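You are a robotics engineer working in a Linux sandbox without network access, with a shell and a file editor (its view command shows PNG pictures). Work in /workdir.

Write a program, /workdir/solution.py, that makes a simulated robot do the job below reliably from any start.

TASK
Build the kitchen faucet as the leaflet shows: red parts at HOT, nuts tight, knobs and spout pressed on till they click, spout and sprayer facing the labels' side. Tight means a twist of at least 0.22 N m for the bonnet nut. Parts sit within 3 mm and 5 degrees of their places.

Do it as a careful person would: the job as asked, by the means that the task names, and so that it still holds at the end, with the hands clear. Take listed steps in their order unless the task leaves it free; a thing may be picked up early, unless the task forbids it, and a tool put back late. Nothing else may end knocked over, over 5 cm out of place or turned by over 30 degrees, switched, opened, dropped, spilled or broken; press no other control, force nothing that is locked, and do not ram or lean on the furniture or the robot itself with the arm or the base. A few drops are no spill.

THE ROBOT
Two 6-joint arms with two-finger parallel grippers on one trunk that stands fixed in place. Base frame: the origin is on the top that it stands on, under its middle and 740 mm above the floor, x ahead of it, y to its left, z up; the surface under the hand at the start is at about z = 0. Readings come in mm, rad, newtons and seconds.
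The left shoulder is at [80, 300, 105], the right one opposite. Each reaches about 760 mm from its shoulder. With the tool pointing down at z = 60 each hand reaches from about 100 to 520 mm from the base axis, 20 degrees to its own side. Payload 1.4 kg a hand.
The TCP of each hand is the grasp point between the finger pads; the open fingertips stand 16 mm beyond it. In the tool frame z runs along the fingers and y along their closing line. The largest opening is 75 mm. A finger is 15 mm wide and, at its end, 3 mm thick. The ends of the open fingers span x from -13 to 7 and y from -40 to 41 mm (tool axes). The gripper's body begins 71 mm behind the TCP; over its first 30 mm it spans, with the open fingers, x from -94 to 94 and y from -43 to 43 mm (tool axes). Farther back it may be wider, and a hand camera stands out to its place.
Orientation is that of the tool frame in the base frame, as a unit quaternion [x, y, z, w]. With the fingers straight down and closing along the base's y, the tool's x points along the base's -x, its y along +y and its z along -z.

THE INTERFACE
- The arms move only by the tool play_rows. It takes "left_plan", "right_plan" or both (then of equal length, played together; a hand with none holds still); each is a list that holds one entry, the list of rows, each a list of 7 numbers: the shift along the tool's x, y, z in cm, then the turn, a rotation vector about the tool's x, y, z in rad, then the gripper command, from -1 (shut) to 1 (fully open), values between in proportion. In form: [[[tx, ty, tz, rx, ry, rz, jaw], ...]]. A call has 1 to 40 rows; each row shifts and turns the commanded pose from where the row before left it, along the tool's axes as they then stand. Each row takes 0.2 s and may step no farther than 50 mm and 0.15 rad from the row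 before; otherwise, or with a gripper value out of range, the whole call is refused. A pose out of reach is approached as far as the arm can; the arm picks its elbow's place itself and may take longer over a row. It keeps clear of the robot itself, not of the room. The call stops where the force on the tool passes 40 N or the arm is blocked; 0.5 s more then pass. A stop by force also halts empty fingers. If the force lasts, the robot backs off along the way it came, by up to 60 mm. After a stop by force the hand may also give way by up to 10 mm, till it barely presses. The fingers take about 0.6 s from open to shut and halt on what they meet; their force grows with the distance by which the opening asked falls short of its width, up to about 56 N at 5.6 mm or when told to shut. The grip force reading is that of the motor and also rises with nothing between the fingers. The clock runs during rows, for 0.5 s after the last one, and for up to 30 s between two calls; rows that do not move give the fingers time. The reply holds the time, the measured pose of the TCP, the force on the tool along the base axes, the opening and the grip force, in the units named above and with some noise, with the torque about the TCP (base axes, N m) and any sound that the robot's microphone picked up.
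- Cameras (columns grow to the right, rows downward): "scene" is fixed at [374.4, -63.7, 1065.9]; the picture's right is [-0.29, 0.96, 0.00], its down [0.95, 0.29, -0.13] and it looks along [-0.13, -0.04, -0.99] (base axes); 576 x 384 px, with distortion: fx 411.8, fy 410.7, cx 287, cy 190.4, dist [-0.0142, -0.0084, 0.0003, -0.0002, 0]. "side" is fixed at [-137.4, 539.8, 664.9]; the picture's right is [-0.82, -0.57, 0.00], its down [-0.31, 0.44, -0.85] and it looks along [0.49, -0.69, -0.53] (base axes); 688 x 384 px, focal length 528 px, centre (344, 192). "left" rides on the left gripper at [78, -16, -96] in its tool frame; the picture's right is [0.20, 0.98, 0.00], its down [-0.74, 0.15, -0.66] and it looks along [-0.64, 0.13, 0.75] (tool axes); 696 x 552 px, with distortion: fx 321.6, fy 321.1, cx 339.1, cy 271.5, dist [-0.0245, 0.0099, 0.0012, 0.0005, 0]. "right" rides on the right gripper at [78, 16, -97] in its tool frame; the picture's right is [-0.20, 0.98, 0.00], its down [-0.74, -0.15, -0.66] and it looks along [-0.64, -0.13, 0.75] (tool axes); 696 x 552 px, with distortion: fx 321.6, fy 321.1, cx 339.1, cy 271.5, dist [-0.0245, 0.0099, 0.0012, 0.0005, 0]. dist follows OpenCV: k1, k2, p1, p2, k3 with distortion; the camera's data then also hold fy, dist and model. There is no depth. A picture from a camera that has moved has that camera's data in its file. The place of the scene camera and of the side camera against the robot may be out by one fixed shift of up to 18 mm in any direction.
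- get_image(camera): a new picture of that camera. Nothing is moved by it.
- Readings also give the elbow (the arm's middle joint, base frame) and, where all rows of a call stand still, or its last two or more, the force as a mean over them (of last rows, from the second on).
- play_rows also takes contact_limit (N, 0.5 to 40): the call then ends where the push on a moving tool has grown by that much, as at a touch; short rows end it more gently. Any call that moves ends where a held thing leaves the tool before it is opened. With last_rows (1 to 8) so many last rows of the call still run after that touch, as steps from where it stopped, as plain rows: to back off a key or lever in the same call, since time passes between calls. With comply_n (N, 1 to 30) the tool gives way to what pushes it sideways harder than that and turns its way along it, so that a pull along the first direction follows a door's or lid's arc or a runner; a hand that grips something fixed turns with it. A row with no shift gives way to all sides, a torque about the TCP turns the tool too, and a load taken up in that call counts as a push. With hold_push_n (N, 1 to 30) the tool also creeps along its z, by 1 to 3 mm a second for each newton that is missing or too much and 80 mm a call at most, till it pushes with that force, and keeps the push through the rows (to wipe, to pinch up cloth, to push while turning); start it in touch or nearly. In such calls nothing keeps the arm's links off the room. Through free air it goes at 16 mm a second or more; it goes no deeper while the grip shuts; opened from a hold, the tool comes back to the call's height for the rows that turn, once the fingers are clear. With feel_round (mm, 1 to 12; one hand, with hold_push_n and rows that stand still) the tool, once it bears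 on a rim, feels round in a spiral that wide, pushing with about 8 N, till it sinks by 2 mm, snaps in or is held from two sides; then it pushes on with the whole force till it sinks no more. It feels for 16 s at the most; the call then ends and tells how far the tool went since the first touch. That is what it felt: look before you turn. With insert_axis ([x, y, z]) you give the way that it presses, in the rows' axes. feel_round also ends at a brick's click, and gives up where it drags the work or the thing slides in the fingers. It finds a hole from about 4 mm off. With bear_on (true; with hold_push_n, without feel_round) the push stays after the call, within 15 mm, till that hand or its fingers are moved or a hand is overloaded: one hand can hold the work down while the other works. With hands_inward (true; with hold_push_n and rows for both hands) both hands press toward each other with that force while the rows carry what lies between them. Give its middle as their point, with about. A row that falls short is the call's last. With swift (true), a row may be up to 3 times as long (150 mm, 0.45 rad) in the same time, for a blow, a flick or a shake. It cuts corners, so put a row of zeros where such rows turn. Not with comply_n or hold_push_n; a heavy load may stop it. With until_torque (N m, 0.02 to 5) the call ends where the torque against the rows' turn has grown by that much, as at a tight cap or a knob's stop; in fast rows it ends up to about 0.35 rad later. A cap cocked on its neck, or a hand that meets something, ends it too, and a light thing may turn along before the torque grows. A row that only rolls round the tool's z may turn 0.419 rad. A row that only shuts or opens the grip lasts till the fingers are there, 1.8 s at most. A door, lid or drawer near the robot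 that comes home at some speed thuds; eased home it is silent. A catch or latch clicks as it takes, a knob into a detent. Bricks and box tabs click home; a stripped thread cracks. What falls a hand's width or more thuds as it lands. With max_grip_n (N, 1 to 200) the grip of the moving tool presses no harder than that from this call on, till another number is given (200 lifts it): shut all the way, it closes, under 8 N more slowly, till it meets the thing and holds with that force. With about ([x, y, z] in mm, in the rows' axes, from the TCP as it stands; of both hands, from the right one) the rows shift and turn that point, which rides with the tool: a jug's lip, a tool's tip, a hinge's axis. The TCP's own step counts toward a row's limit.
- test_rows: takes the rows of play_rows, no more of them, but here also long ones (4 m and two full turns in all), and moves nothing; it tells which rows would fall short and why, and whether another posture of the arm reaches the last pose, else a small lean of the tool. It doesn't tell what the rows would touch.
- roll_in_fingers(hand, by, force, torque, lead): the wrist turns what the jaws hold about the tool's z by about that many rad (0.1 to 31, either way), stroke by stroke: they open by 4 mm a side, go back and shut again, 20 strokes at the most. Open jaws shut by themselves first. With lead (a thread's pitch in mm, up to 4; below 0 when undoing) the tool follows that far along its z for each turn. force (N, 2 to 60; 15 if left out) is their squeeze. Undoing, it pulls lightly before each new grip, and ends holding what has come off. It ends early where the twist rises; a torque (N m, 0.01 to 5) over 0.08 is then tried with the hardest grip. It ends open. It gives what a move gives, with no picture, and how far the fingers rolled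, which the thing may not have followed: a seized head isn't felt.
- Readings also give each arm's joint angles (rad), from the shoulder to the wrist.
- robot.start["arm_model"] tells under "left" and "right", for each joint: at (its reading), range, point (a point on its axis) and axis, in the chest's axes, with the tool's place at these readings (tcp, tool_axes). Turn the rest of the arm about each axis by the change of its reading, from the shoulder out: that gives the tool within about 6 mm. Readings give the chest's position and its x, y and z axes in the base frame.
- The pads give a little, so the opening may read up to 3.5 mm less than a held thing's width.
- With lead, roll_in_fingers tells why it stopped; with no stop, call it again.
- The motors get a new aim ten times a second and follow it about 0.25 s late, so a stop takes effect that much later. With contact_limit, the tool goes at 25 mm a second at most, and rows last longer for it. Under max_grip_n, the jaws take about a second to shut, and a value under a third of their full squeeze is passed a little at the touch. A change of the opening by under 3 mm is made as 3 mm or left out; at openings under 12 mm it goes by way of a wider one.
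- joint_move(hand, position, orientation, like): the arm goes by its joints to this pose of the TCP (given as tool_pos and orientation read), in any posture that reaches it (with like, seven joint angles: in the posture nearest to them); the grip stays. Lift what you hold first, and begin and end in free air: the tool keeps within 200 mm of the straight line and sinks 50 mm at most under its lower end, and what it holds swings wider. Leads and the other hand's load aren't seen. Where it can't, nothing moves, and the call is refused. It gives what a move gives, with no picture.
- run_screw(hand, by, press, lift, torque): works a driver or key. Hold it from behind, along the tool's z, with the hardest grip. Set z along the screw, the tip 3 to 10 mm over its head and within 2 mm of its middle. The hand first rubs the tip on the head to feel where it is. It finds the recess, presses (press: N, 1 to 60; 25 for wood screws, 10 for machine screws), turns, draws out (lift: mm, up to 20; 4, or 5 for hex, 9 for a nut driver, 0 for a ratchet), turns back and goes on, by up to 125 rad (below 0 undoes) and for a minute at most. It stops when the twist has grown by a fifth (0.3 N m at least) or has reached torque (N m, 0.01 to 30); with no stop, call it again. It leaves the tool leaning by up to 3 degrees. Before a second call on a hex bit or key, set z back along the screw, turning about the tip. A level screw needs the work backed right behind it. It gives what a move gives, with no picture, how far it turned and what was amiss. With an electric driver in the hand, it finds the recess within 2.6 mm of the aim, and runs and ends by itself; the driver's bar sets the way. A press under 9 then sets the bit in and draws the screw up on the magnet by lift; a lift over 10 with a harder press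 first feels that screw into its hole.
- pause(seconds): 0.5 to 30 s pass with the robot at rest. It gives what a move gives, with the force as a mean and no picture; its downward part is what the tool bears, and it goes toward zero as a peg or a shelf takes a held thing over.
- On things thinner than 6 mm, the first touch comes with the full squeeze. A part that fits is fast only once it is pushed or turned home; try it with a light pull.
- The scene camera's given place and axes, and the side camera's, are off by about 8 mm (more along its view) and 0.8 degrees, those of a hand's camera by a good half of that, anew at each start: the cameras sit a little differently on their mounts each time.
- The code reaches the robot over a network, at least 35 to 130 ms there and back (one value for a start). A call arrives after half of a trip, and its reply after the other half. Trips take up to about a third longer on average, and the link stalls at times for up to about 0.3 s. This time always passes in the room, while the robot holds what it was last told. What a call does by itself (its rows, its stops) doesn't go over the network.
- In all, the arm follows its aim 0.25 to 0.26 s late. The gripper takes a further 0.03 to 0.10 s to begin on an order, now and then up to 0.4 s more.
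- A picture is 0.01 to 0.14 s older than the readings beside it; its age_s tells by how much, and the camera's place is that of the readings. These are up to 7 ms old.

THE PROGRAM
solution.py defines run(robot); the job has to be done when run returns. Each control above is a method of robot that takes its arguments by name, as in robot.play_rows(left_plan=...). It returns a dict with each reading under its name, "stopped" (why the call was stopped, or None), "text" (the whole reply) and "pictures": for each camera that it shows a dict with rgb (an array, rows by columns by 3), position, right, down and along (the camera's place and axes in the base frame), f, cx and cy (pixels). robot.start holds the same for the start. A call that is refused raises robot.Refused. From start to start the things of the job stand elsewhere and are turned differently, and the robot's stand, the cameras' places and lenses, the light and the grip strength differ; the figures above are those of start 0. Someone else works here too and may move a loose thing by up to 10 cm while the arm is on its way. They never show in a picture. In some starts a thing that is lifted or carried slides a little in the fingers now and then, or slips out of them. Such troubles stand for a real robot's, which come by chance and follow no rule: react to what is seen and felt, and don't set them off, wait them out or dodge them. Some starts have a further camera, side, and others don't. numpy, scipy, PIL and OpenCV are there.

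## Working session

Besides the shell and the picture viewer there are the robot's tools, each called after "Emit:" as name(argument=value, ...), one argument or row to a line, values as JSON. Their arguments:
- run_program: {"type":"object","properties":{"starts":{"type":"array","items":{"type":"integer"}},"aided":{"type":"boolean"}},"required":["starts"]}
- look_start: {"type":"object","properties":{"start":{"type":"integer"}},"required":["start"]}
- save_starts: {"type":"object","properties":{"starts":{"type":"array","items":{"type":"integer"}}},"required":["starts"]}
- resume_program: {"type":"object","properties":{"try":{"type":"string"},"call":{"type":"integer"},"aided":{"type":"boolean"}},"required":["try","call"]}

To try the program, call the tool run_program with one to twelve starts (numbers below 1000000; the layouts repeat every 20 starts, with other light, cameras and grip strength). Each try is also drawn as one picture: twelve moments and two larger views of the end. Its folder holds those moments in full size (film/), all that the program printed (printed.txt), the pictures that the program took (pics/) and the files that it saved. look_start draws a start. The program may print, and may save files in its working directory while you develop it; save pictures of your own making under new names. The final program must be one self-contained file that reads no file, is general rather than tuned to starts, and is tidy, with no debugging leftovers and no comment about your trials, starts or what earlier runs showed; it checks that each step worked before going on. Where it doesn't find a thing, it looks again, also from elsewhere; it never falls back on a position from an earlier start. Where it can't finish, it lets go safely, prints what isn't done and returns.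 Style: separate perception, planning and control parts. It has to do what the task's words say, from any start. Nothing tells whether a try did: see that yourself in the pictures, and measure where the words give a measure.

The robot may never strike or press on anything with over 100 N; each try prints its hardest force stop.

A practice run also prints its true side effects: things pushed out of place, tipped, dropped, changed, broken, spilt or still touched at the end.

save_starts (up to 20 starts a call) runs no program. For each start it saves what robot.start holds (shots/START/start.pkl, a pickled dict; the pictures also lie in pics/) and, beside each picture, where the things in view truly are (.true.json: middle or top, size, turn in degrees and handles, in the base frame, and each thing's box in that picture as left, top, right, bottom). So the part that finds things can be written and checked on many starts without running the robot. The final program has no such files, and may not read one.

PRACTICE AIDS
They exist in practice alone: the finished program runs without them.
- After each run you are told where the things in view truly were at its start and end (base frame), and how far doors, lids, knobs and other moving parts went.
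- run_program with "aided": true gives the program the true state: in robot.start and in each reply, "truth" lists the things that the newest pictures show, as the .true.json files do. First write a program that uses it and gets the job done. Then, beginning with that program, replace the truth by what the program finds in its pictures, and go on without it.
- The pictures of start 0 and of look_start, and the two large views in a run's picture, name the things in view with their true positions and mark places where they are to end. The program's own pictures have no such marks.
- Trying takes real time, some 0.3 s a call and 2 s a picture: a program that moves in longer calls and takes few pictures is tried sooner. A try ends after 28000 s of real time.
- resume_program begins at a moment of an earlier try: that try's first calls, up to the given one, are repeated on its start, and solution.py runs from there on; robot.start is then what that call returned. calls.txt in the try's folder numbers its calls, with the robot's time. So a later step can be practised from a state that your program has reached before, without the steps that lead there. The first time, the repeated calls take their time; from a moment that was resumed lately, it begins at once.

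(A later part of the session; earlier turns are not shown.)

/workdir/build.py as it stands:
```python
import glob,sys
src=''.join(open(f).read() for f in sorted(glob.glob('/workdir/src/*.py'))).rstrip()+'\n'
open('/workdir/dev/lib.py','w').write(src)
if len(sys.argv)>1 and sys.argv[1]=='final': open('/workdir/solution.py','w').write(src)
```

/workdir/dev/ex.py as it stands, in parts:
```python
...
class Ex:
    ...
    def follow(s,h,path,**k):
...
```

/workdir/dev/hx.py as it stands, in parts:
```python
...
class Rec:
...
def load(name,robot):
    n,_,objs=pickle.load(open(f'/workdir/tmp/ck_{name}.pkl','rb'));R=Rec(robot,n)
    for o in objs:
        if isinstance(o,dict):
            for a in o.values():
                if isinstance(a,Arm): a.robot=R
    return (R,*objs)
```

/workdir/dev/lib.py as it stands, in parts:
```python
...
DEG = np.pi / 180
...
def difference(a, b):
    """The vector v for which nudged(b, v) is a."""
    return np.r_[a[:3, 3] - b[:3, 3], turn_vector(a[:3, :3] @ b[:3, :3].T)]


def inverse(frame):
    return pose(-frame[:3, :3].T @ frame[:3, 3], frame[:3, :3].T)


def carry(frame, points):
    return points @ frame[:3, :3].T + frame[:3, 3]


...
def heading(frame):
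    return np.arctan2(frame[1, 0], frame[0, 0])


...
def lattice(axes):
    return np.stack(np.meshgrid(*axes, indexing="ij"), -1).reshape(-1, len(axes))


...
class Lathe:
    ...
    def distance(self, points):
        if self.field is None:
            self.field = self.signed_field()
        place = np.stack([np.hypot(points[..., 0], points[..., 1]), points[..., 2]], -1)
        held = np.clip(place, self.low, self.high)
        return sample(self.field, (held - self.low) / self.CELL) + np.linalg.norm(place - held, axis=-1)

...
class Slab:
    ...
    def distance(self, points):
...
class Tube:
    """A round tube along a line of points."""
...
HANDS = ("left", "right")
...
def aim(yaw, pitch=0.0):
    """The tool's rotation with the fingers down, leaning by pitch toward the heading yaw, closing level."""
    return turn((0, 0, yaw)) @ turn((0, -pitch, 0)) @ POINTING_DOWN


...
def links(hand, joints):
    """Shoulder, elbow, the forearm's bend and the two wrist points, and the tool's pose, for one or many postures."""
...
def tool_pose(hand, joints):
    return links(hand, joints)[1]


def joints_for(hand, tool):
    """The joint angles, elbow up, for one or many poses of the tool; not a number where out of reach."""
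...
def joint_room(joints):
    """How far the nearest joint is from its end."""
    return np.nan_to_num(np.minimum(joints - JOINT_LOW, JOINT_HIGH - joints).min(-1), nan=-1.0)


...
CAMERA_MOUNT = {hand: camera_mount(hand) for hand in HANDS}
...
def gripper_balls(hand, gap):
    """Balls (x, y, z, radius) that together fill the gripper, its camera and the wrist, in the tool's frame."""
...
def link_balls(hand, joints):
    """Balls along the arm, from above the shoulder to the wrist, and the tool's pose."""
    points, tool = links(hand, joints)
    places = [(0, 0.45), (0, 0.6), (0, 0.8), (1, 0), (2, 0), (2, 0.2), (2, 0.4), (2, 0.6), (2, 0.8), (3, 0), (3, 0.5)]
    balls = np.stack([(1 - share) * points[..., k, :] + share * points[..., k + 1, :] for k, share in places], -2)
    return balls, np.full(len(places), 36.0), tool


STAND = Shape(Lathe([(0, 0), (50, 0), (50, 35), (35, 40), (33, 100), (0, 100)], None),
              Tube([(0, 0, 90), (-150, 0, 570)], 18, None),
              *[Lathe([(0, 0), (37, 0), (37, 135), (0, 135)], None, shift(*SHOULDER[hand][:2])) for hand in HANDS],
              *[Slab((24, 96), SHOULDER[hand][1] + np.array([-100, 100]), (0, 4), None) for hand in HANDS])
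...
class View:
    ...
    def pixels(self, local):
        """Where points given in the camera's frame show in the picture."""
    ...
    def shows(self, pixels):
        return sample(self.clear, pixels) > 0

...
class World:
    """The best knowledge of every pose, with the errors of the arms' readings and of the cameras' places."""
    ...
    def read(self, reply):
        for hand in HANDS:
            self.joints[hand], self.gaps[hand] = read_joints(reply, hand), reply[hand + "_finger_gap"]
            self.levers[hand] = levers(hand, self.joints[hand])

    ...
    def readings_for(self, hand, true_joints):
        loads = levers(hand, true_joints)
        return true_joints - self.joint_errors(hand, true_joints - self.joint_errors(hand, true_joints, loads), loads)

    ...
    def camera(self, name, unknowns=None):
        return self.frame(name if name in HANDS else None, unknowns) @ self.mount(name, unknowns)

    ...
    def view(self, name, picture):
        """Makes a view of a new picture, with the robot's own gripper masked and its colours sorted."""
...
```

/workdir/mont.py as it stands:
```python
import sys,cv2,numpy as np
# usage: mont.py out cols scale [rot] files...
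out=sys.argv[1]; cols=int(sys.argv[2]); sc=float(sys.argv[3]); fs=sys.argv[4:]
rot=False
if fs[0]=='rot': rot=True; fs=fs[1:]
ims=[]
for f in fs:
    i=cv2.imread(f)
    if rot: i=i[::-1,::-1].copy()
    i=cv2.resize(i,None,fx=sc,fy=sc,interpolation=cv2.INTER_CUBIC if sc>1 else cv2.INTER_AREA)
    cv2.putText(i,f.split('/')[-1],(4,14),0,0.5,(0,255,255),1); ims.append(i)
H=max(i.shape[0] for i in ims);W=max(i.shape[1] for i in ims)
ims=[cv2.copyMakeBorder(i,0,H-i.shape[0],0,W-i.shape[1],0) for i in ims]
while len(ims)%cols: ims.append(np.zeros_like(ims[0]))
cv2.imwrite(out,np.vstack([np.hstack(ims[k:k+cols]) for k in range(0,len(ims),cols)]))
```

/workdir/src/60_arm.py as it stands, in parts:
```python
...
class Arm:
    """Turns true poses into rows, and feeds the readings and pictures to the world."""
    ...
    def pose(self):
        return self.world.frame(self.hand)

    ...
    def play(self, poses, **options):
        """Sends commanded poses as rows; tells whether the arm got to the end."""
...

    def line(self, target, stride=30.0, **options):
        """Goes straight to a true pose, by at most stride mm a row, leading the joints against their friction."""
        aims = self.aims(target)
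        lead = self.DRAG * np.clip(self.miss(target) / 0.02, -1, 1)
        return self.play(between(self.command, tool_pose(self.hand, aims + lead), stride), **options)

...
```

```bash
cd /workdir; cat > tmp/cov.py <<'E'
import sys,pickle;sys.path.insert(0,'/workdir/dev')
from hx import *
st=pickle.load(open('shots/0/start.pkl','rb'));W=World(st)
pts=lattice([np.arange(0,621,20.),np.arange(-660,401,20.),[0.]])
V={h:W.view(h,st['pictures'][h]) for h in HANDS}
cv2.imwrite('tmp/a.png',np.hstack([cv2.convertScaleAbs(V[h].rgb[...,::-1]*(0.5+0.5*V[h].clear[...,None]),alpha=1.3)[::-1,::-1] for h in HANDS]))
def cover(h,q):
    T=tool_pose(h,q);v=V[h];v.camera=T@CAMERA_MOUNT[h];e=v.camera[:3,3];d=pts-e;n=np.linalg.norm(d,axis=1);loc=carry(inverse(v.camera),pts)
    px=v.pixels(loc);ok=(loc[:,2]>50)&v.shows(px)&(px.min(1)>20)&(px[:,0]<676)&(px[:,1]<532)&(-d[:,2]/n>np.cos(50*DEG))
    return ok
res=[]
h='right'
for sh in np.arange(-30,50,10):
 for el in np.arange(30,120,10):
  for yaw in (50,70,90,110,130):
   for roll in (-110,-80,-50,0,50,80,110):
    q=np.array([0,sh,el,85,yaw,roll])*DEG
    L,r,T=link_balls(h,q);c,rad=gripper_balls(h,75);c=carry(T,c)
    if (c[:,2]-rad).min()<250: continue
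    if (Tube(links(h,q)[0][:2],50,None).distance(c)-rad).min()<10: continue
    q[0]=20*DEG
    res.append((cover(h,q).sum(),sh,el,yaw,roll,T[:3,3].round(),(T@CAMERA_MOUNT[h])[:3,3].round(),round((c[:,2]-rad).min())))
res.sort(key=lambda r:-r[0]);print(len(pts))
for r in res[:12]:print(r)
for r in [r for r in res if r[3]==90][:10]:print(r)
E
python3 tmp/cov.py
```

```text
1728
(np.int64(984), np.int64(-10), np.int64(60), 50, 110, array([ 318., -161.,  455.]), array([ 265., -171.,  568.]), 394)
(np.int64(983), np.int64(-20), np.int64(70), 50, 110, array([ 273., -161.,  444.]), array([ 221., -171.,  556.]), 382)
(np.int64(972), np.int64(-30), np.int64(70), 50, 110, array([ 211., -161.,  472.]), array([ 140., -171.,  574.]), 401)
(np.int64(961), np.int64(-20), np.int64(60), 50, 110, array([ 253., -161.,  491.]), array([ 182., -171.,  593.]), 421)
(np.int64(960), np.int64(-30), np.int64(70), 70, 110, array([ 245., -204.,  448.]), array([ 177., -174.,  548.]), 394)
(np.int64(950), np.int64(-30), np.int64(80), 70, 110, array([ 261., -204.,  395.]), array([ 211., -174.,  505.]), 354)
(np.int64(945), np.int64(10), np.int64(50), 50, 110, array([ 421., -161.,  405.]), array([ 388., -171.,  525.]), 354)
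(np.int64(939), np.int64(0), np.int64(60), 50, 110, array([ 375., -161.,  409.]), array([ 343., -171.,  529.]), 358)
(np.int64(933), np.int64(0), np.int64(50), 50, 110, array([ 363., -161.,  459.]), array([ 311., -171.,  572.]), 398)
(np.int64(926), np.int64(-30), np.int64(80), 50, 110, array([ 231., -161.,  424.]), array([ 179., -171.,  537.]), 363)
(np.int64(924), np.int64(-20), np.int64(70), 70, 110, array([ 302., -204.,  414.]), array([ 252., -174.,  525.]), 373)
(np.int64(923), np.int64(-10), np.int64(70), 50, 110, array([ 329., -161.,  405.]), array([ 297., -171.,  525.]), 354)
(np.int64(722), np.int64(-30), np.int64(80), 90, 110, array([ 278., -259.,  378.]), array([ 240., -191.,  476.]), 339)
(np.int64(714), np.int64(-20), np.int64(70), 90, 110, array([ 319., -259.,  397.]), array([ 282., -191.,  495.]), 358)
(np.int64(713), np.int64(-30), np.int64(70), 90, 110, array([ 265., -259.,  434.]), array([ 211., -191.,  524.]), 393)
(np.int64(674), np.int64(-10), np.int64(60), 90, 110, array([ 364., -259.,  409.]), array([ 326., -191.,  507.]), 370)
(np.int64(672), np.int64(-20), np.int64(60), 90, 110, array([ 307., -259.,  454.]), array([ 253., -191.,  544.]), 413)
(np.int64(670), np.int64(-20), np.int64(80), 90, 110, array([ 322., -259.,  339.]), array([ 302., -191.,  442.]), 304)
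(np.int64(670), np.int64(-10), np.int64(70), 90, 110, array([ 366., -259.,  351.]), array([ 346., -191.,  454.]), 316)
(np.int64(650), np.int64(-30), np.int64(60), 90, 110, array([ 243., -259.,  488.]), array([ 174., -191.,  567.]), 432)
(np.int64(648), np.int64(-30), np.int64(90), 90, 110, array([ 280., -259.,  320.]), array([ 260., -191.,  423.]), 285)
(np.int64(632), np.int64(0), np.int64(60), 90, 110, array([ 412., -259.,  355.]), array([ 392., -191.,  458.]), 320)
```

View /workdir/tmp/a.png

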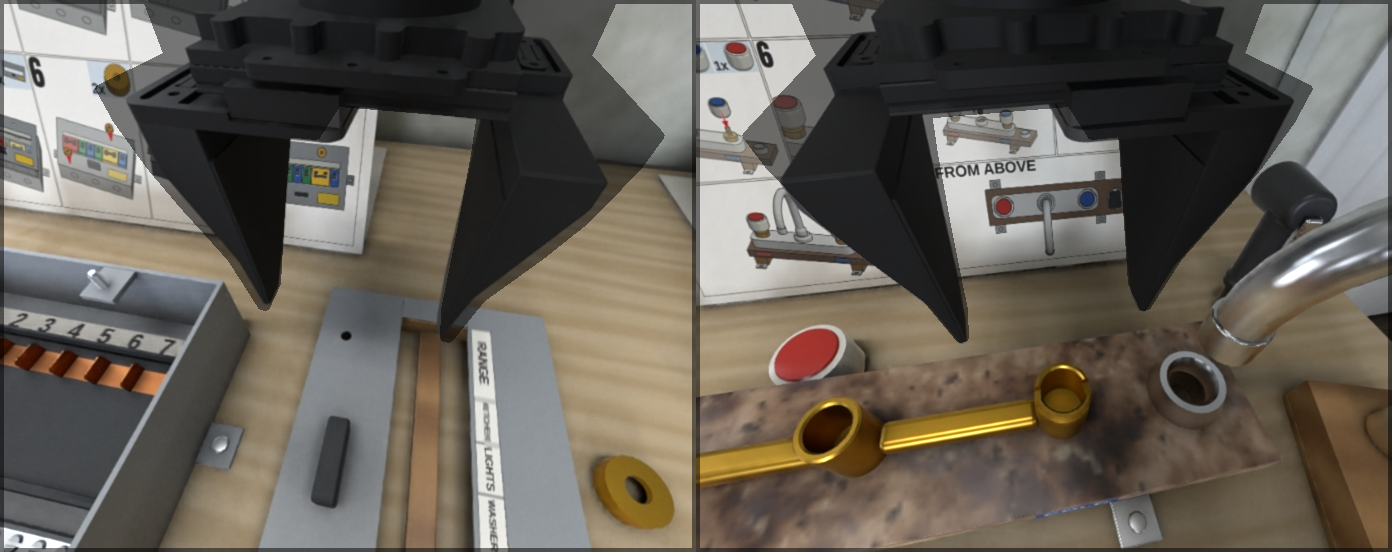

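```bash
cd /workdir; cat >> tmp/cov.py <<'E'
print()
ims=[]
for base in ([-10,85,85,55,110],[-15,80,85,55,110],[-5,80,85,60,110]):
  row=[]
  for sw in (-45,-10,25,55):
    q=np.array([sw,*base])*DEG;c=cover('right',q).reshape(32,54);T=tool_pose('right',q);b,rad=gripper_balls('right',75);b=carry(T,b)
    print(base,sw,T[:3,3].round(),(T@CAMERA_MOUNT['right'])[:3,3].round(),(T@CAMERA_MOUNT['right'])[:3,2].round(2),(b[:,2]-rad).min().round(),(Tube(links('right',q)[0][:2],50,None).distance(b)-rad).min().round())
    row.append(np.pad(c[::-1,::-1]*200+30,1))
  ims.append(np.hstack(row))
cv2.imwrite('tmp/a.png',cv2.resize(np.vstack(ims).astype(np.uint8),None,fx=4,fy=4,interpolation=0))
E
python3 tmp/cov.py | tail -12
```

```text
[-10, 85, 85, 55, 110] -45 [ 345. -402.  316.] [ 345. -402.  441.] [-0.02 -0.01 -1.  ] 291.0 151.0
[-10, 85, 85, 55, 110] -10 [ 352. -220.  316.] [ 351. -220.  441.] [-0.01 -0.02 -1.  ] 291.0 151.0
[-10, 85, 85, 55, 110] 25 [253. -67. 316.] [253. -67. 441.] [ 0.01 -0.02 -1.  ] 291.0 151.0
[-10, 85, 85, 55, 110] 55 [111.  -2. 316.] [111.  -2. 441.] [ 0.02 -0.02 -1.  ] 291.0 151.0
[-15, 80, 85, 55, 110] -45 [ 331. -389.  364.] [ 316. -373.  487.] [ 0.1  -0.14 -0.99] 326.0 159.0
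[-15, 80, 85, 55, 110] -10 [ 333. -217.  364.] [ 312. -213.  487.] [ 0.16 -0.05 -0.99] 326.0 159.0
[-15, 80, 85, 55, 110] 25 [236. -75. 364.] [216. -84. 487.] [ 0.16  0.05 -0.99] 326.0 159.0
[-15, 80, 85, 55, 110] 55 [100. -17. 364.] [ 88. -35. 487.] [ 0.12  0.13 -0.99] 326.0 159.0
[-5, 80, 85, 60, 110] -45 [ 356. -428.  309.] [ 364. -421.  433.] [-0.08 -0.07 -0.99] 286.0 158.0
[-5, 80, 85, 60, 110] -10 [ 376. -235.  309.] [ 378. -225.  433.] [-0.02 -0.1  -0.99] 286.0 158.0
[-5, 80, 85, 60, 110] 25 [281. -66. 309.] [277. -56. 433.] [ 0.04 -0.1  -0.99] 286.0 158.0
[-5, 80, 85, 60, 110] 55 [134.  14. 309.] [126.  20. 433.] [ 0.08 -0.06 -0.99] 286.0 158.0
```

View /workdir/tmp/a.png

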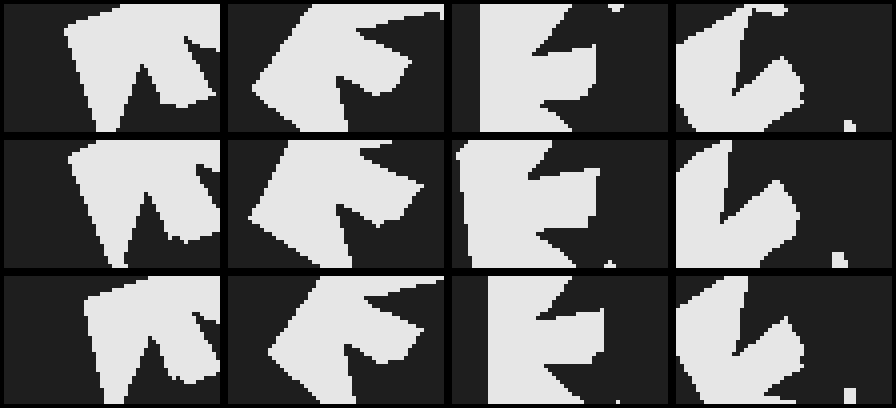

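```bash
cd /workdir
python3 - <<'E'
s=open('/workdir/src/60_arm.py').read()
s=s.replace('''    def line(self''','''    def follow(self, postures, stride=45.0):
        """Goes through true postures by the joints, starting and ending each leg gently."""
        aims = [joints_for(self.hand, self.command)]
        aims += [self.world.readings_for(self.hand, joints) + self.trim for joints in postures]
        poses = []
        for start, end in zip(aims, aims[1:]):
            fine = tool_pose(self.hand, np.linspace(start, end, 21))
            steps = np.array([difference(b, a) for a, b in zip(fine, fine[1:])])
            rows = 20 * max(np.linalg.norm(steps[:, :3], axis=1).max() / stride,
                            np.linalg.norm(steps[:, 3:], axis=1).max() / 0.14)
            paces = np.cumsum([0.5] + [1.0] * max(0, int(np.ceil(rows - 0.75))) + [0.25])
            poses += list(tool_pose(self.hand, start + np.outer(paces / paces[-1], end - start)))
        return self.play(poses)

    def line(self''')
open('/workdir/src/60_arm.py','w').write(s)
E
cat > src/50_plan.py <<'E'


# ======================================================================================
# Planning
# ======================================================================================

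def overview(hand, swing):
    """A posture well above everything, with the camera looking straight down; the swing counts toward the middle."""
    joints = np.array([swing, -10, 85, 85, 55, 110]) * DEG
    return joints if hand == "right" else joints * [-1, 1, 1, 1, -1, -1] + [0, 0, 0, 0, np.pi, 0]


def way_up(hand, tool):
    """Postures that lift the tool straight up over everything, leaning it no more than the wrist demands."""
    way = []
    for height in np.arange(tool[2, 3] + 40, 350, 40):
        for pitch in np.arange(0, 90, 3) * DEG:
            joints = joints_for(hand, pose((*tool[:2, 3], height), aim(heading(tool) + np.pi, pitch)))
            if joint_room(joints) > 0.05:
                way.append(joints)
                break
    return way
E
python3 build.py; cat > solution.py <<'E'
import sys; sys.path.insert(0,'/workdir/dev')
from hx import *
def run(robot):
    R=Rec(robot);W=World(robot.start);A={h:Arm(R,W,h) for h in HANDS};D=[]
    for h,sw in (('left',(40,5,-30,-65)),('right',(30,-5,-40,-75))):
        a=A[h];a.follow(way_up(h,a.pose())[1::2])
        for s in sw:
            a.follow([overview(h,s*DEG)]);r=R.get_image(camera=h);D.append((h,r))
        a.follow([overview(h,-105*DEG)])
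    D.append(('scene',R.get_image(camera='scene')))
    pickle.dump((robot.start,D),open('survey.pkl','wb'));print(R.last['clock'])
E
```

```text
(no output)
```

Emit:
run_program(
  starts=[0],
  aided=true,
)

```text
start 0: the program ran to its end; ended at 23 s after 21 calls; force stops 0; side effects: none; picture: runs/022_start0/film.png
truly, at the start (base frame, mm): deck plate middle [219.0, -155.0, 13.0], turned 130.0 degrees; red cartridge middle [63.0, -55.0, 27.0], turned 13.0 degrees; blue cartridge middle [349.0, 22.0, 27.0], turned -97.0 degrees; spout ring middle [233.0, -355.0, 8.0], turned -36.0 degrees; side sprayer middle [457.0, -458.0, 60.0], turned 77.0 degrees; bonnet nut middle [249.0, 62.0, 6.0], turned -86.0 degrees; red knob middle [441.0, -144.0, 19.0], turned -178.0 degrees; bonnet nut middle [363.0, 127.0, 6.0], turned -76.0 degrees; blue knob middle [452.0, 14.0, 19.0], turned 61.0 degrees; spout middle [352.0, -420.0, 101.0], turned 162.0 degrees; panel cover middle [345.0, 245.0, 30.0], turned -180.0 degrees; cover rest middle [345.0, 245.0, 9.0], turned -90.0 degrees; faucet leaflet middle [615.0, -228.0, 133.0], turned -91.0 degrees; parts holder middle [281.0, -461.0, 15.0], turned -108.0 degrees; panel leaflet middle [614.0, 520.0, 133.0], turned -90.0 degrees
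truly, at the end (base frame, mm): deck plate middle [219.0, -155.0, 13.0], turned 130.0 degrees; red cartridge middle [63.0, -55.0, 27.0], turned 13.0 degrees; blue cartridge middle [349.0, 22.0, 27.0], turned -97.0 degrees; spout ring middle [233.0, -355.0, 8.0], turned -36.0 degrees; side sprayer middle [457.0, -458.0, 60.0], turned 77.0 degrees; bonnet nut middle [249.0, 62.0, 6.0], turned -86.0 degrees; red knob middle [441.0, -144.0, 19.0], turned -178.0 degrees; bonnet nut middle [363.0, 127.0, 6.0], turned -76.0 degrees; blue knob middle [452.0, 14.0, 19.0], turned 61.0 degrees; spout middle [352.0, -420.0, 101.0], turned 162.0 degrees; panel cover middle [345.0, 245.0, 30.0], turned -180.0 degrees; cover rest middle [345.0, 245.0, 9.0], turned -90.0 degrees; faucet leaflet middle [615.0, -228.0, 133.0], turned -91.0 degrees; parts holder middle [281.0, -461.0, 15.0], turned -108.0 degrees
22.8
```

```bash
cd /workdir; python3 mont.py tmp/a.png 3 0.72 $(ls runs/022_start0/pics/*.png | grep -v 000_)
```

```text
(no output)
```

View /workdir/tmp/a.png

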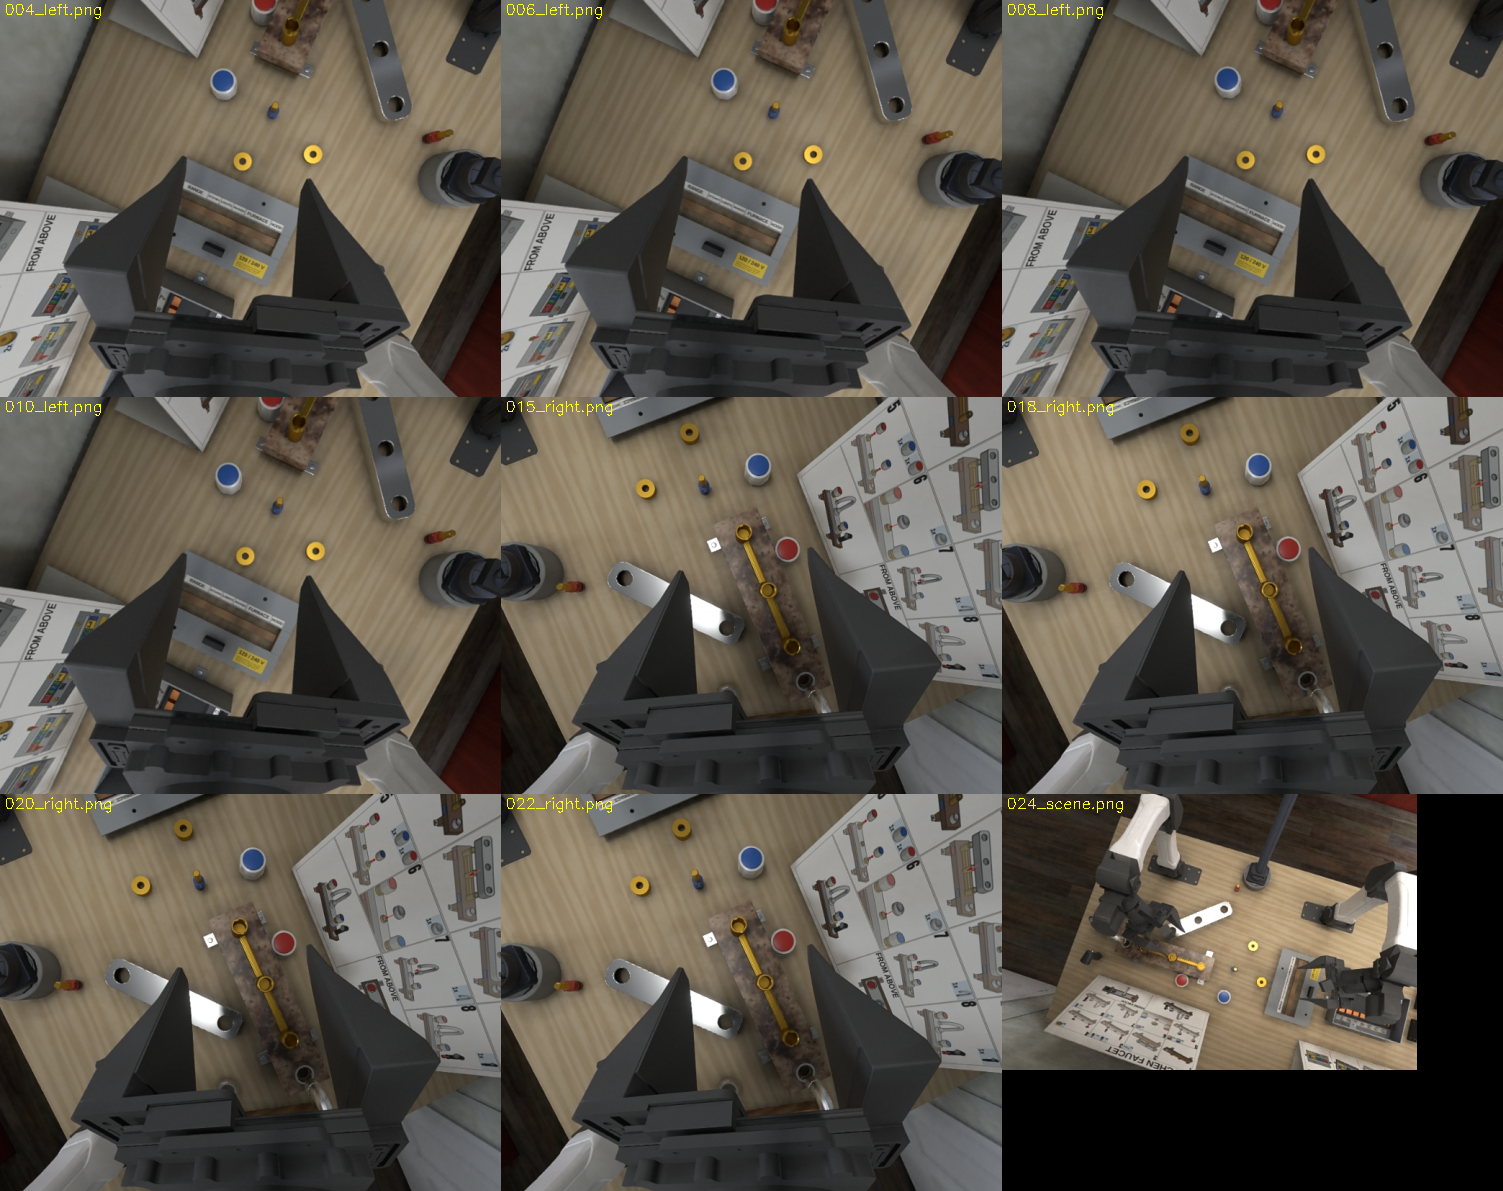

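```bash
cd /workdir; sed -i 's/joints = np.array(\[swing, -10, 85, 85, 55, 110\]) \* DEG/joints = np.r_[swing, np.array([-10, 85, 85, 55, 110]) * DEG]/' src/50_plan.py; python3 build.py; grep -n "np.r_\[swing" dev/lib.py
```

```text
942:    joints = np.r_[swing, np.array([-10, 85, 85, 55, 110]) * DEG]
```

Emit:
run_program(
  starts=[0,1,2,3,4,5,6,7,8,9],
  aided=true,
)

```text
start 0: the program ran to its end; ended at 29 s after 21 calls; force stops 0; side effects: none; picture: runs/023_start0/film.png
truly, at the start (base frame, mm): deck plate middle [219.0, -155.0, 13.0], turned 130.0 degrees; red cartridge middle [63.0, -55.0, 27.0], turned 13.0 degrees; blue cartridge middle [349.0, 22.0, 27.0], turned -97.0 degrees; spout ring middle [233.0, -355.0, 8.0], turned -36.0 degrees; side sprayer middle [457.0, -458.0, 60.0], turned 77.0 degrees; bonnet nut middle [249.0, 62.0, 6.0], turned -86.0 degrees; red knob middle [441.0, -144.0, 19.0], turned -178.0 degrees; bonnet nut middle [363.0, 127.0, 6.0], turned -76.0 degrees; blue knob middle [452.0, 14.0, 19.0], turned 61.0 degrees; spout middle [352.0, -420.0, 101.0], turned 162.0 degrees; panel cover middle [345.0, 245.0, 30.0], turned -180.0 degrees; cover rest middle [345.0, 245.0, 9.0], turned -90.0 degrees; faucet leaflet middle [615.0, -228.0, 133.0], turned -91.0 degrees; parts holder middle [281.0, -461.0, 15.0], turned -108.0 degrees; panel leaflet middle [614.0, 520.0, 133.0], turned -90.0 degrees
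truly, at the end (base frame, mm): deck plate middle [219.0, -155.0, 13.0], turned 130.0 degrees; red cartridge middle [63.0, -55.0, 27.0], turned 13.0 degrees; blue cartridge middle [349.0, 22.0, 27.0], turned -97.0 degrees; spout ring middle [233.0, -355.0, 8.0], turned -36.0 degrees; side sprayer middle [457.0, -458.0, 60.0], turned 77.0 degrees; bonnet nut middle [249.0, 62.0, 6.0], turned -86.0 degrees; red knob middle [441.0, -144.0, 19.0], turned -178.0 degrees; bonnet nut middle [363.0, 127.0, 6.0], turned -76.0 degrees; blue knob middle [452.0, 14.0, 19.0], turned 61.0 degrees; spout middle [352.0, -420.0, 101.0], turned 162.0 degrees; parts holder middle [281.0, -461.0, 15.0], turned -108.0 degrees
28.5

start 1: the program ran to its end; ended at 26 s after 21 calls; force stops 0; side effects: none; picture: runs/023_start1/film.png
truly, at the start (base frame, mm): deck plate middle [294.0, -220.0, 13.0], turned -97.0 degrees; red cartridge middle [228.0, -32.0, 27.0], turned -85.0 degrees; blue cartridge middle [173.0, 104.0, 27.0], turned -179.0 degrees; spout ring middle [247.0, -477.0, 8.0], turned 165.0 degrees; side sprayer middle [167.0, -465.0, 60.0], turned 69.0 degrees; bonnet nut middle [192.0, -113.0, 6.0], turned 23.0 degrees; red knob middle [450.0, -18.0, 19.0], turned 15.0 degrees; bonnet nut middle [169.0, -44.0, 6.0], turned 59.0 degrees; blue knob middle [529.0, 84.0, 19.0], turned -4.0 degrees; spout middle [422.0, -382.0, 101.0], turned -161.0 degrees; panel cover middle [345.0, 245.0, 30.0], turned -180.0 degrees; cover rest middle [345.0, 245.0, 9.0], turned -90.0 degrees; faucet leaflet middle [606.0, -306.0, 133.0], turned -90.0 degrees; parts holder middle [390.0, -458.0, 15.0], turned -71.0 degrees; panel leaflet middle [614.0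, 520.0, 133.0], turned -90.0 degrees
truly, at the end (base frame, mm): deck plate middle [294.0, -220.0, 13.0], turned -97.0 degrees; red cartridge middle [228.0, -32.0, 27.0], turned -85.0 degrees; blue cartridge middle [173.0, 104.0, 27.0], turned -179.0 degrees; spout ring middle [247.0, -477.0, 8.0], turned 165.0 degrees; side sprayer middle [167.0, -465.0, 60.0], turned 69.0 degrees; bonnet nut middle [192.0, -113.0, 6.0], turned 23.0 degrees; red knob middle [450.0, -18.0, 19.0], turned 15.0 degrees; bonnet nut middle [169.0, -44.0, 6.0], turned 59.0 degrees; blue knob middle [529.0, 84.0, 19.0], turned -4.0 degrees; spout middle [422.0, -382.0, 101.0], turned -161.0 degrees; parts holder middle [390.0, -458.0, 15.0], turned -71.0 degrees
26.2

start 2: the program ran to its end; ended at 26 s after 21 calls; force stops 0; side effects: none; picture: runs/023_start2/film.png
truly, at the start (base frame, mm): deck plate middle [207.0, -86.0, 13.0], turned -91.0 degrees; red cartridge middle [272.0, -175.0, 27.0], turned -4.0 degrees; blue cartridge middle [500.0, 38.0, 27.0], turned 62.0 degrees; spout ring middle [228.0, -394.0, 8.0], turned -53.0 degrees; side sprayer middle [329.0, -431.0, 60.0], turned -169.0 degrees; bonnet nut middle [83.0, 9.0, 6.0], turned -129.0 degrees; red knob middle [444.0, 139.0, 19.0], turned -117.0 degrees; bonnet nut middle [220.0, 124.0, 6.0], turned -86.0 degrees; blue knob middle [573.0, 193.0, 19.0], turned 135.0 degrees; spout middle [429.0, -284.0, 101.0], turned 175.0 degrees; panel cover middle [345.0, 345.0, 30.0], turned -180.0 degrees; parts holder middle [369.0, -340.0, 15.0], turned -95.0 degrees; cover rest middle [345.0, 345.0, 9.0], turned -90.0 degrees; faucet leaflet middle [595.0, -216.0, 133.0], turned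 -85.0 degrees; panel leaflet middle [614.0, 620.0, 133.0], turned -90.0 degrees
truly, at the end (base frame, mm): deck plate middle [207.0, -86.0, 13.0], turned -91.0 degrees; red cartridge middle [272.0, -175.0, 27.0], turned -4.0 degrees; blue cartridge middle [500.0, 38.0, 27.0], turned 62.0 degrees; spout ring middle [228.0, -394.0, 8.0], turned -53.0 degrees; side sprayer middle [329.0, -431.0, 60.0], turned -169.0 degrees; bonnet nut middle [83.0, 9.0, 6.0], turned -129.0 degrees; red knob middle [444.0, 139.0, 19.0], turned -117.0 degrees; bonnet nut middle [220.0, 124.0, 6.0], turned -86.0 degrees; blue knob middle [573.0, 193.0, 19.0], turned 135.0 degrees; spout middle [429.0, -284.0, 101.0], turned 175.0 degrees; panel cover middle [345.0, 345.0, 30.0], turned -180.0 degrees
26.1

start 3: the program ran to its end; ended at 28 s after 21 calls; force stops 0; side effects: none; picture: runs/023_start3/film.png
truly, at the start (base frame, mm): deck plate middle [183.0, -95.0, 13.0], turned -136.0 degrees; red cartridge middle [355.0, 224.0, 27.0], turned 99.0 degrees; blue cartridge middle [210.0, 213.0, 27.0], turned -21.0 degrees; spout ring middle [195.0, -291.0, 8.0], turned 132.0 degrees; side sprayer middle [289.0, -357.0, 60.0], turned 148.0 degrees; bonnet nut middle [274.0, 262.0, 6.0], turned 23.0 degrees; red knob middle [316.0, 120.0, 19.0], turned 88.0 degrees; bonnet nut middle [191.0, 156.0, 6.0], turned -161.0 degrees; blue knob middle [440.0, 251.0, 19.0], turned 20.0 degrees; spout middle [387.0, -250.0, 100.0], turned -178.0 degrees; parts holder middle [334.0, -313.0, 15.0], turned -88.0 degrees; panel cover middle [295.0, 395.0, 30.0], turned -180.0 degrees; cover rest middle [295.0, 395.0, 9.0], turned -90.0 degrees; faucet leaflet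 middle [564.0, -47.0, 133.0], turned -90.0 degrees; panel leaflet middle [564.0, 670.0, 133.0], turned -90.0 degrees
truly, at the end (base frame, mm): deck plate middle [183.0, -95.0, 13.0], turned -136.0 degrees; red cartridge middle [355.0, 224.0, 27.0], turned 99.0 degrees; blue cartridge middle [210.0, 213.0, 27.0], turned -21.0 degrees; spout ring middle [195.0, -291.0, 8.0], turned 132.0 degrees; side sprayer middle [289.0, -357.0, 60.0], turned 148.0 degrees; bonnet nut middle [274.0, 262.0, 6.0], turned 23.0 degrees; red knob middle [316.0, 120.0, 19.0], turned 88.0 degrees; bonnet nut middle [191.0, 156.0, 6.0], turned -161.0 degrees; blue knob middle [440.0, 251.0, 19.0], turned 20.0 degrees; spout middle [387.0, -250.0, 100.0], turned -178.0 degrees; panel cover middle [295.0, 395.0, 30.0], turned -180.0 degrees; cover rest middle [295.0, 395.0, 9.0], turned -90.0 degrees
27.4

start 4: the program ran to its end; ended at 28 s after 21 calls; force stops 0; side effects: none; picture: runs/023_start4/film.png
truly, at the start (base frame, mm): deck plate middle [186.0, -126.0, 13.0], turned 61.0 degrees; red cartridge middle [281.0, 165.0, 27.0], turned -110.0 degrees; blue cartridge middle [319.0, -43.0, 27.0], turned -164.0 degrees; spout ring middle [209.0, -350.0, 8.0], turned 57.0 degrees; side sprayer middle [426.0, -404.0, 60.0], turned -112.0 degrees; bonnet nut middle [251.0, 93.0, 6.0], turned -44.0 degrees; red knob middle [403.0, 141.0, 19.0], turned -180.0 degrees; bonnet nut middle [349.0, 272.0, 6.0], turned 161.0 degrees; blue knob middle [446.0, 242.0, 19.0], turned 42.0 degrees; spout middle [451.0, -272.0, 101.0], turned 173.0 degrees; parts holder middle [388.0, -325.0, 15.0], turned -97.0 degrees; panel cover middle [345.0, 395.0,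 30.0], turned -180.0 degrees; cover rest middle [345.0, 395.0, 9.0], turned -90.0 degrees; faucet leaflet middle [607.0, -90.0, 133.0], turned -90.0 degrees; panel leaflet middle [614.0, 670.0, 133.0], turned -90.0 degrees
truly, at the end (base frame, mm): deck plate middle [186.0, -126.0, 13.0], turned 61.0 degrees; red cartridge middle [281.0, 165.0, 27.0], turned -110.0 degrees; blue cartridge middle [319.0, -43.0, 27.0], turned -164.0 degrees; spout ring middle [209.0, -350.0, 8.0], turned 57.0 degrees; side sprayer middle [426.0, -404.0, 60.0], turned -112.0 degrees; bonnet nut middle [251.0, 93.0, 6.0], turned -44.0 degrees; red knob middle [403.0, 141.0, 19.0], turned -180.0 degrees; bonnet nut middle [349.0, 272.0, 6.0], turned 161.0 degrees; blue knob middle [446.0, 242.0, 19.0], turned 42.0 degrees; spout middle [451.0, -272.0, 101.0], turned 173.0 degrees; panel cover middle [345.0, 395.0, 30.0], turned -180.0 degrees; cover rest middle [345.0, 395.0, 9.0], turned -90.0 degrees
27.6

start 5: the program ran to its end; ended at 26 s after 21 calls; force stops 0; side effects: none; picture: runs/023_start5/film.png
truly, at the start (base frame, mm): deck plate middle [257.0, -130.0, 13.0], turned 96.0 degrees; red cartridge middle [160.0, -85.0, 27.0], turned -21.0 degrees; blue cartridge middle [165.0, 91.0, 27.0], turned 167.0 degrees; spout ring middle [171.0, -237.0, 8.0], turned -164.0 degrees; side sprayer middle [247.0, -362.0, 60.0], turned -85.0 degrees; bonnet nut middle [239.0, 185.0, 6.0], turned -120.0 degrees; red knob middle [356.0, 99.0, 19.0], turned 84.0 degrees; bonnet nut middle [84.0, 109.0, 6.0], turned 65.0 degrees; blue knob middle [278.0, 96.0, 19.0], turned 105.0 degrees; spout middle [451.0, -342.0, 100.0], turned 177.0 degrees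; panel cover middle [345.0, 345.0, 30.0], turned -180.0 degrees; cover rest middle [345.0, 345.0, 9.0], turned -90.0 degrees; parts holder middle [392.0, -400.0, 15.0], turned -93.0 degrees; faucet leaflet middle [594.0, -23.0, 133.0], turned -86.0 degrees; panel leaflet middle [614.0, 620.0, 133.0], turned -90.0 degrees
truly, at the end (base frame, mm): deck plate middle [257.0, -130.0, 13.0], turned 96.0 degrees; red cartridge middle [160.0, -85.0, 27.0], turned -21.0 degrees; blue cartridge middle [165.0, 91.0, 27.0], turned 167.0 degrees; spout ring middle [171.0, -237.0, 8.0], turned -164.0 degrees; side sprayer middle [247.0, -362.0, 60.0], turned -85.0 degrees; bonnet nut middle [239.0, 185.0, 6.0], turned -120.0 degrees; red knob middle [356.0, 99.0, 19.0], turned 84.0 degrees; bonnet nut middle [84.0, 109.0, 6.0], turned 65.0 degrees; blue knob middle [278.0, 96.0, 19.0], turned 105.0 degrees; spout middle [451.0, -342.0, 100.0], turned 177.0 degrees
26.3

start 6: the program ran to its end; ended at 28 s after 21 calls; force stops 0; side effects: none; picture: runs/023_start6/film.png
truly, at the start (base frame, mm): deck plate middle [255.0, -90.0, 13.0], turned -91.0 degrees; red cartridge middle [136.0, -14.0, 27.0], turned 162.0 degrees; blue cartridge middle [312.0, -138.0, 27.0], turned 3.0 degrees; spout ring middle [156.0, -229.0, 8.0], turned 108.0 degrees; side sprayer middle [271.0, -384.0, 66.0], turned -12.0 degrees; bonnet nut middle [277.0, 113.0, 6.0], turned 63.0 degrees; red knob middle [350.0, 92.0, 19.0], turned -63.0 degrees; bonnet nut middle [359.0, 214.0, 6.0], turned 15.0 degrees; blue knob middle [438.0, 207.0, 19.0], turned -39.0 degrees; spout middle [359.0, -287.0, 101.0], turned -162.0 degrees; panel cover middle [345.0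, 345.0, 30.0], turned -180.0 degrees; cover rest middle [345.0, 345.0, 9.0], turned -90.0 degrees; faucet leaflet middle [569.0, -179.0, 133.0], turned -96.0 degrees; parts holder middle [325.0, -362.0, 15.0], turned -72.0 degrees; panel leaflet middle [614.0, 620.0, 133.0], turned -90.0 degrees
truly, at the end (base frame, mm): deck plate middle [255.0, -90.0, 13.0], turned -91.0 degrees; red cartridge middle [136.0, -14.0, 27.0], turned 162.0 degrees; blue cartridge middle [312.0, -138.0, 27.0], turned 3.0 degrees; spout ring middle [156.0, -229.0, 8.0], turned 108.0 degrees; side sprayer middle [271.0, -384.0, 66.0], turned -12.0 degrees; bonnet nut middle [277.0, 113.0, 6.0], turned 63.0 degrees; red knob middle [350.0, 92.0, 19.0], turned -63.0 degrees; bonnet nut middle [359.0, 214.0, 6.0], turned 15.0 degrees; blue knob middle [438.0, 207.0, 19.0], turned -39.0 degrees; spout middle [359.0, -287.0, 101.0], turned -162.0 degrees; parts holder middle [325.0, -362.0, 15.0], turned -72.0 degrees; panel cover middle [345.0, 345.0, 30.0], turned -180.0 degrees
27.5

start 7: the program ran to its end; ended at 27 s after 21 calls; force stops 0; side effects: none; picture: runs/023_start7/film.png
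truly, at the start (base frame, mm): deck plate middle [230.0, -209.0, 13.0], turned 64.0 degrees; red cartridge middle [431.0, -298.0, 27.0], turned 175.0 degrees; blue cartridge middle [162.0, 53.0, 27.0], turned -27.0 degrees; spout ring middle [73.0, -462.0, 8.0], turned -96.0 degrees; side sprayer middle [424.0, -627.0, 60.0], turned -159.0 degrees; bonnet nut middle [109.0, -97.0, 6.0], turned 112.0 degrees; red knob middle [355.0, -42.0, 19.0], turned -84.0 degrees; bonnet nut middle [266.0, -2.0, 6.0], turned 82.0 degrees; blue knob middle [491.0, -58.0, 19.0], turned 115.0 degrees; spout middle [374.0, -484.0, 101.0], turned 173.0 degrees; panel cover middle [345.0, 145.0, 30.0], turned -180.0 degrees; cover rest middle [345.0, 145.0, 9.0], turned -90.0 degrees; faucet leaflet middle [614.0, -325.0, 133.0], turned -90.0 degrees; panel leaflet middle [614.0, 420.0, 133.0], turned -90.0 degrees; parts holder middle [312.0, -537.0, 15.0], turned -97.0 degrees
truly, at the end (base frame, mm): deck plate middle [230.0, -209.0, 13.0], turned 64.0 degrees; red cartridge middle [431.0, -298.0, 27.0], turned 175.0 degrees; blue cartridge middle [162.0, 53.0, 27.0], turned -27.0 degrees; spout ring middle [73.0, -462.0, 8.0], turned -96.0 degrees; side sprayer middle [424.0, -627.0, 60.0], turned -159.0 degrees; bonnet nut middle [109.0, -97.0, 6.0], turned 112.0 degrees; red knob middle [355.0, -42.0, 19.0], turned -84.0 degrees; bonnet nut middle [266.0, -2.0, 6.0], turned 82.0 degrees; blue knob middle [491.0, -58.0, 19.0], turned 115.0 degrees; spout middle [374.0, -484.0, 101.0], turned 173.0 degrees; parts holder middle [312.0, -537.0, 15.0], turned -97.0 degrees
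26.9

start 8: the program ran to its end; ended at 28 s after 21 calls; force stops 0; side effects: none; picture: runs/023_start8/film.png
truly, at the start (base frame, mm): deck plate middle [245.0, -21.0, 13.0], turned -124.0 degrees; red cartridge middle [419.0, 163.0, 27.0], turned 114.0 degrees; blue cartridge middle [445.0, -38.0, 27.0], turned 103.0 degrees; spout ring middle [213.0, -196.0, 8.0], turned -169.0 degrees; side sprayer middle [222.0, -293.0, 60.0], turned -175.0 degrees; bonnet nut middle [203.0, 143.0, 6.0], turned 111.0 degrees; red knob middle [232.0, 211.0, 19.0], turned 168.0 degrees; bonnet nut middle [304.0, 299.0, 6.0], turned 98.0 degrees; blue knob middle [600.0, 267.0, 19.0], turned 137.0 degrees; spout middle [440.0, -218.0, 101.0], turned -173.0 degrees; parts holder middle [393.0, -285.0, 15.0], turned -83.0 degrees; panel cover middle [345.0, 445.0, 30.0], turned -180.0 degrees; cover rest middle [345.0, 445.0, 9.0], turned -90.0 degrees; faucet leaflet middle [613.0, -15.0, 133.0], turned -89.0 degrees
truly, at the end (base frame, mm): deck plate middle [245.0, -21.0, 13.0], turned -124.0 degrees; red cartridge middle [419.0, 163.0, 27.0], turned 114.0 degrees; blue cartridge middle [445.0, -38.0, 27.0], turned 103.0 degrees; spout ring middle [213.0, -196.0, 8.0], turned -169.0 degrees; side sprayer middle [222.0, -293.0, 60.0], turned -175.0 degrees; bonnet nut middle [203.0, 143.0, 6.0], turned 111.0 degrees; red knob middle [232.0, 211.0, 19.0], turned 168.0 degrees; bonnet nut middle [304.0, 299.0, 6.0], turned 98.0 degrees; blue knob middle [600.0, 267.0, 19.0], turned 137.0 degrees; spout middle [440.0, -218.0, 101.0], turned -173.0 degrees; panel cover middle [345.0, 445.0, 30.0], turned -180.0 degrees; cover rest middle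 [345.0, 445.0, 9.0], turned -90.0 degrees
28.2

start 9: the program ran to its end; ended at 26 s after 21 calls; force stops 0; side effects: none; picture: runs/023_start9/film.png
truly, at the start (base frame, mm): deck plate middle [252.0, -92.0, 13.0], turned -86.0 degrees; red cartridge middle [142.0, 152.0, 27.0], turned 33.0 degrees; blue cartridge middle [140.0, -129.0, 27.0], turned 132.0 degrees; spout ring middle [148.0, -210.0, 8.0], turned -169.0 degrees; side sprayer middle [247.0, -361.0, 60.0], turned 171.0 degrees; bonnet nut middle [259.0, 83.0, 6.0], turned -98.0 degrees; red knob middle [372.0, 122.0, 19.0], turned 8.0 degrees; bonnet nut middle [486.0, 163.0, 6.0], turned 136.0 degrees; blue knob middle [516.0, 240.0, 19.0], turned 180.0 degrees; spout middle [346.0, -284.0, 100.0], turned 157.0 degrees; panel cover middle [345.0, 345.0, 30.0], turned -180.0 degrees; cover rest middle [345.0, 345.0, 9.0], turned -90.0 degrees; faucet leaflet middle [559.0, -182.0, 133.0], turned -95.0 degrees; parts holder middle [272.0, -318.0, 15.0], turned -114.0 degrees; panel leaflet middle [614.0, 620.0, 133.0], turned -90.0 degrees
truly, at the end (base frame, mm): deck plate middle [252.0, -92.0, 13.0], turned -86.0 degrees; red cartridge middle [142.0, 152.0, 27.0], turned 33.0 degrees; blue cartridge middle [140.0, -129.0, 27.0], turned 132.0 degrees; spout ring middle [148.0, -210.0, 8.0], turned -169.0 degrees; side sprayer middle [247.0, -361.0, 60.0], turned 171.0 degrees; bonnet nut middle [259.0, 83.0, 6.0], turned -98.0 degrees; red knob middle [372.0, 122.0, 19.0], turned 8.0 degrees; bonnet nut middle [486.0, 163.0, 6.0], turned 136.0 degrees; blue knob middle [516.0, 240.0, 19.0], turned 180.0 degrees; spout middle [346.0, -284.0, 100.0],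 turned 157.0 degrees; panel cover middle [345.0, 345.0, 30.0], turned -180.0 degrees; parts holder middle [272.0, -318.0, 15.0], turned -114.0 degrees
26.0
```

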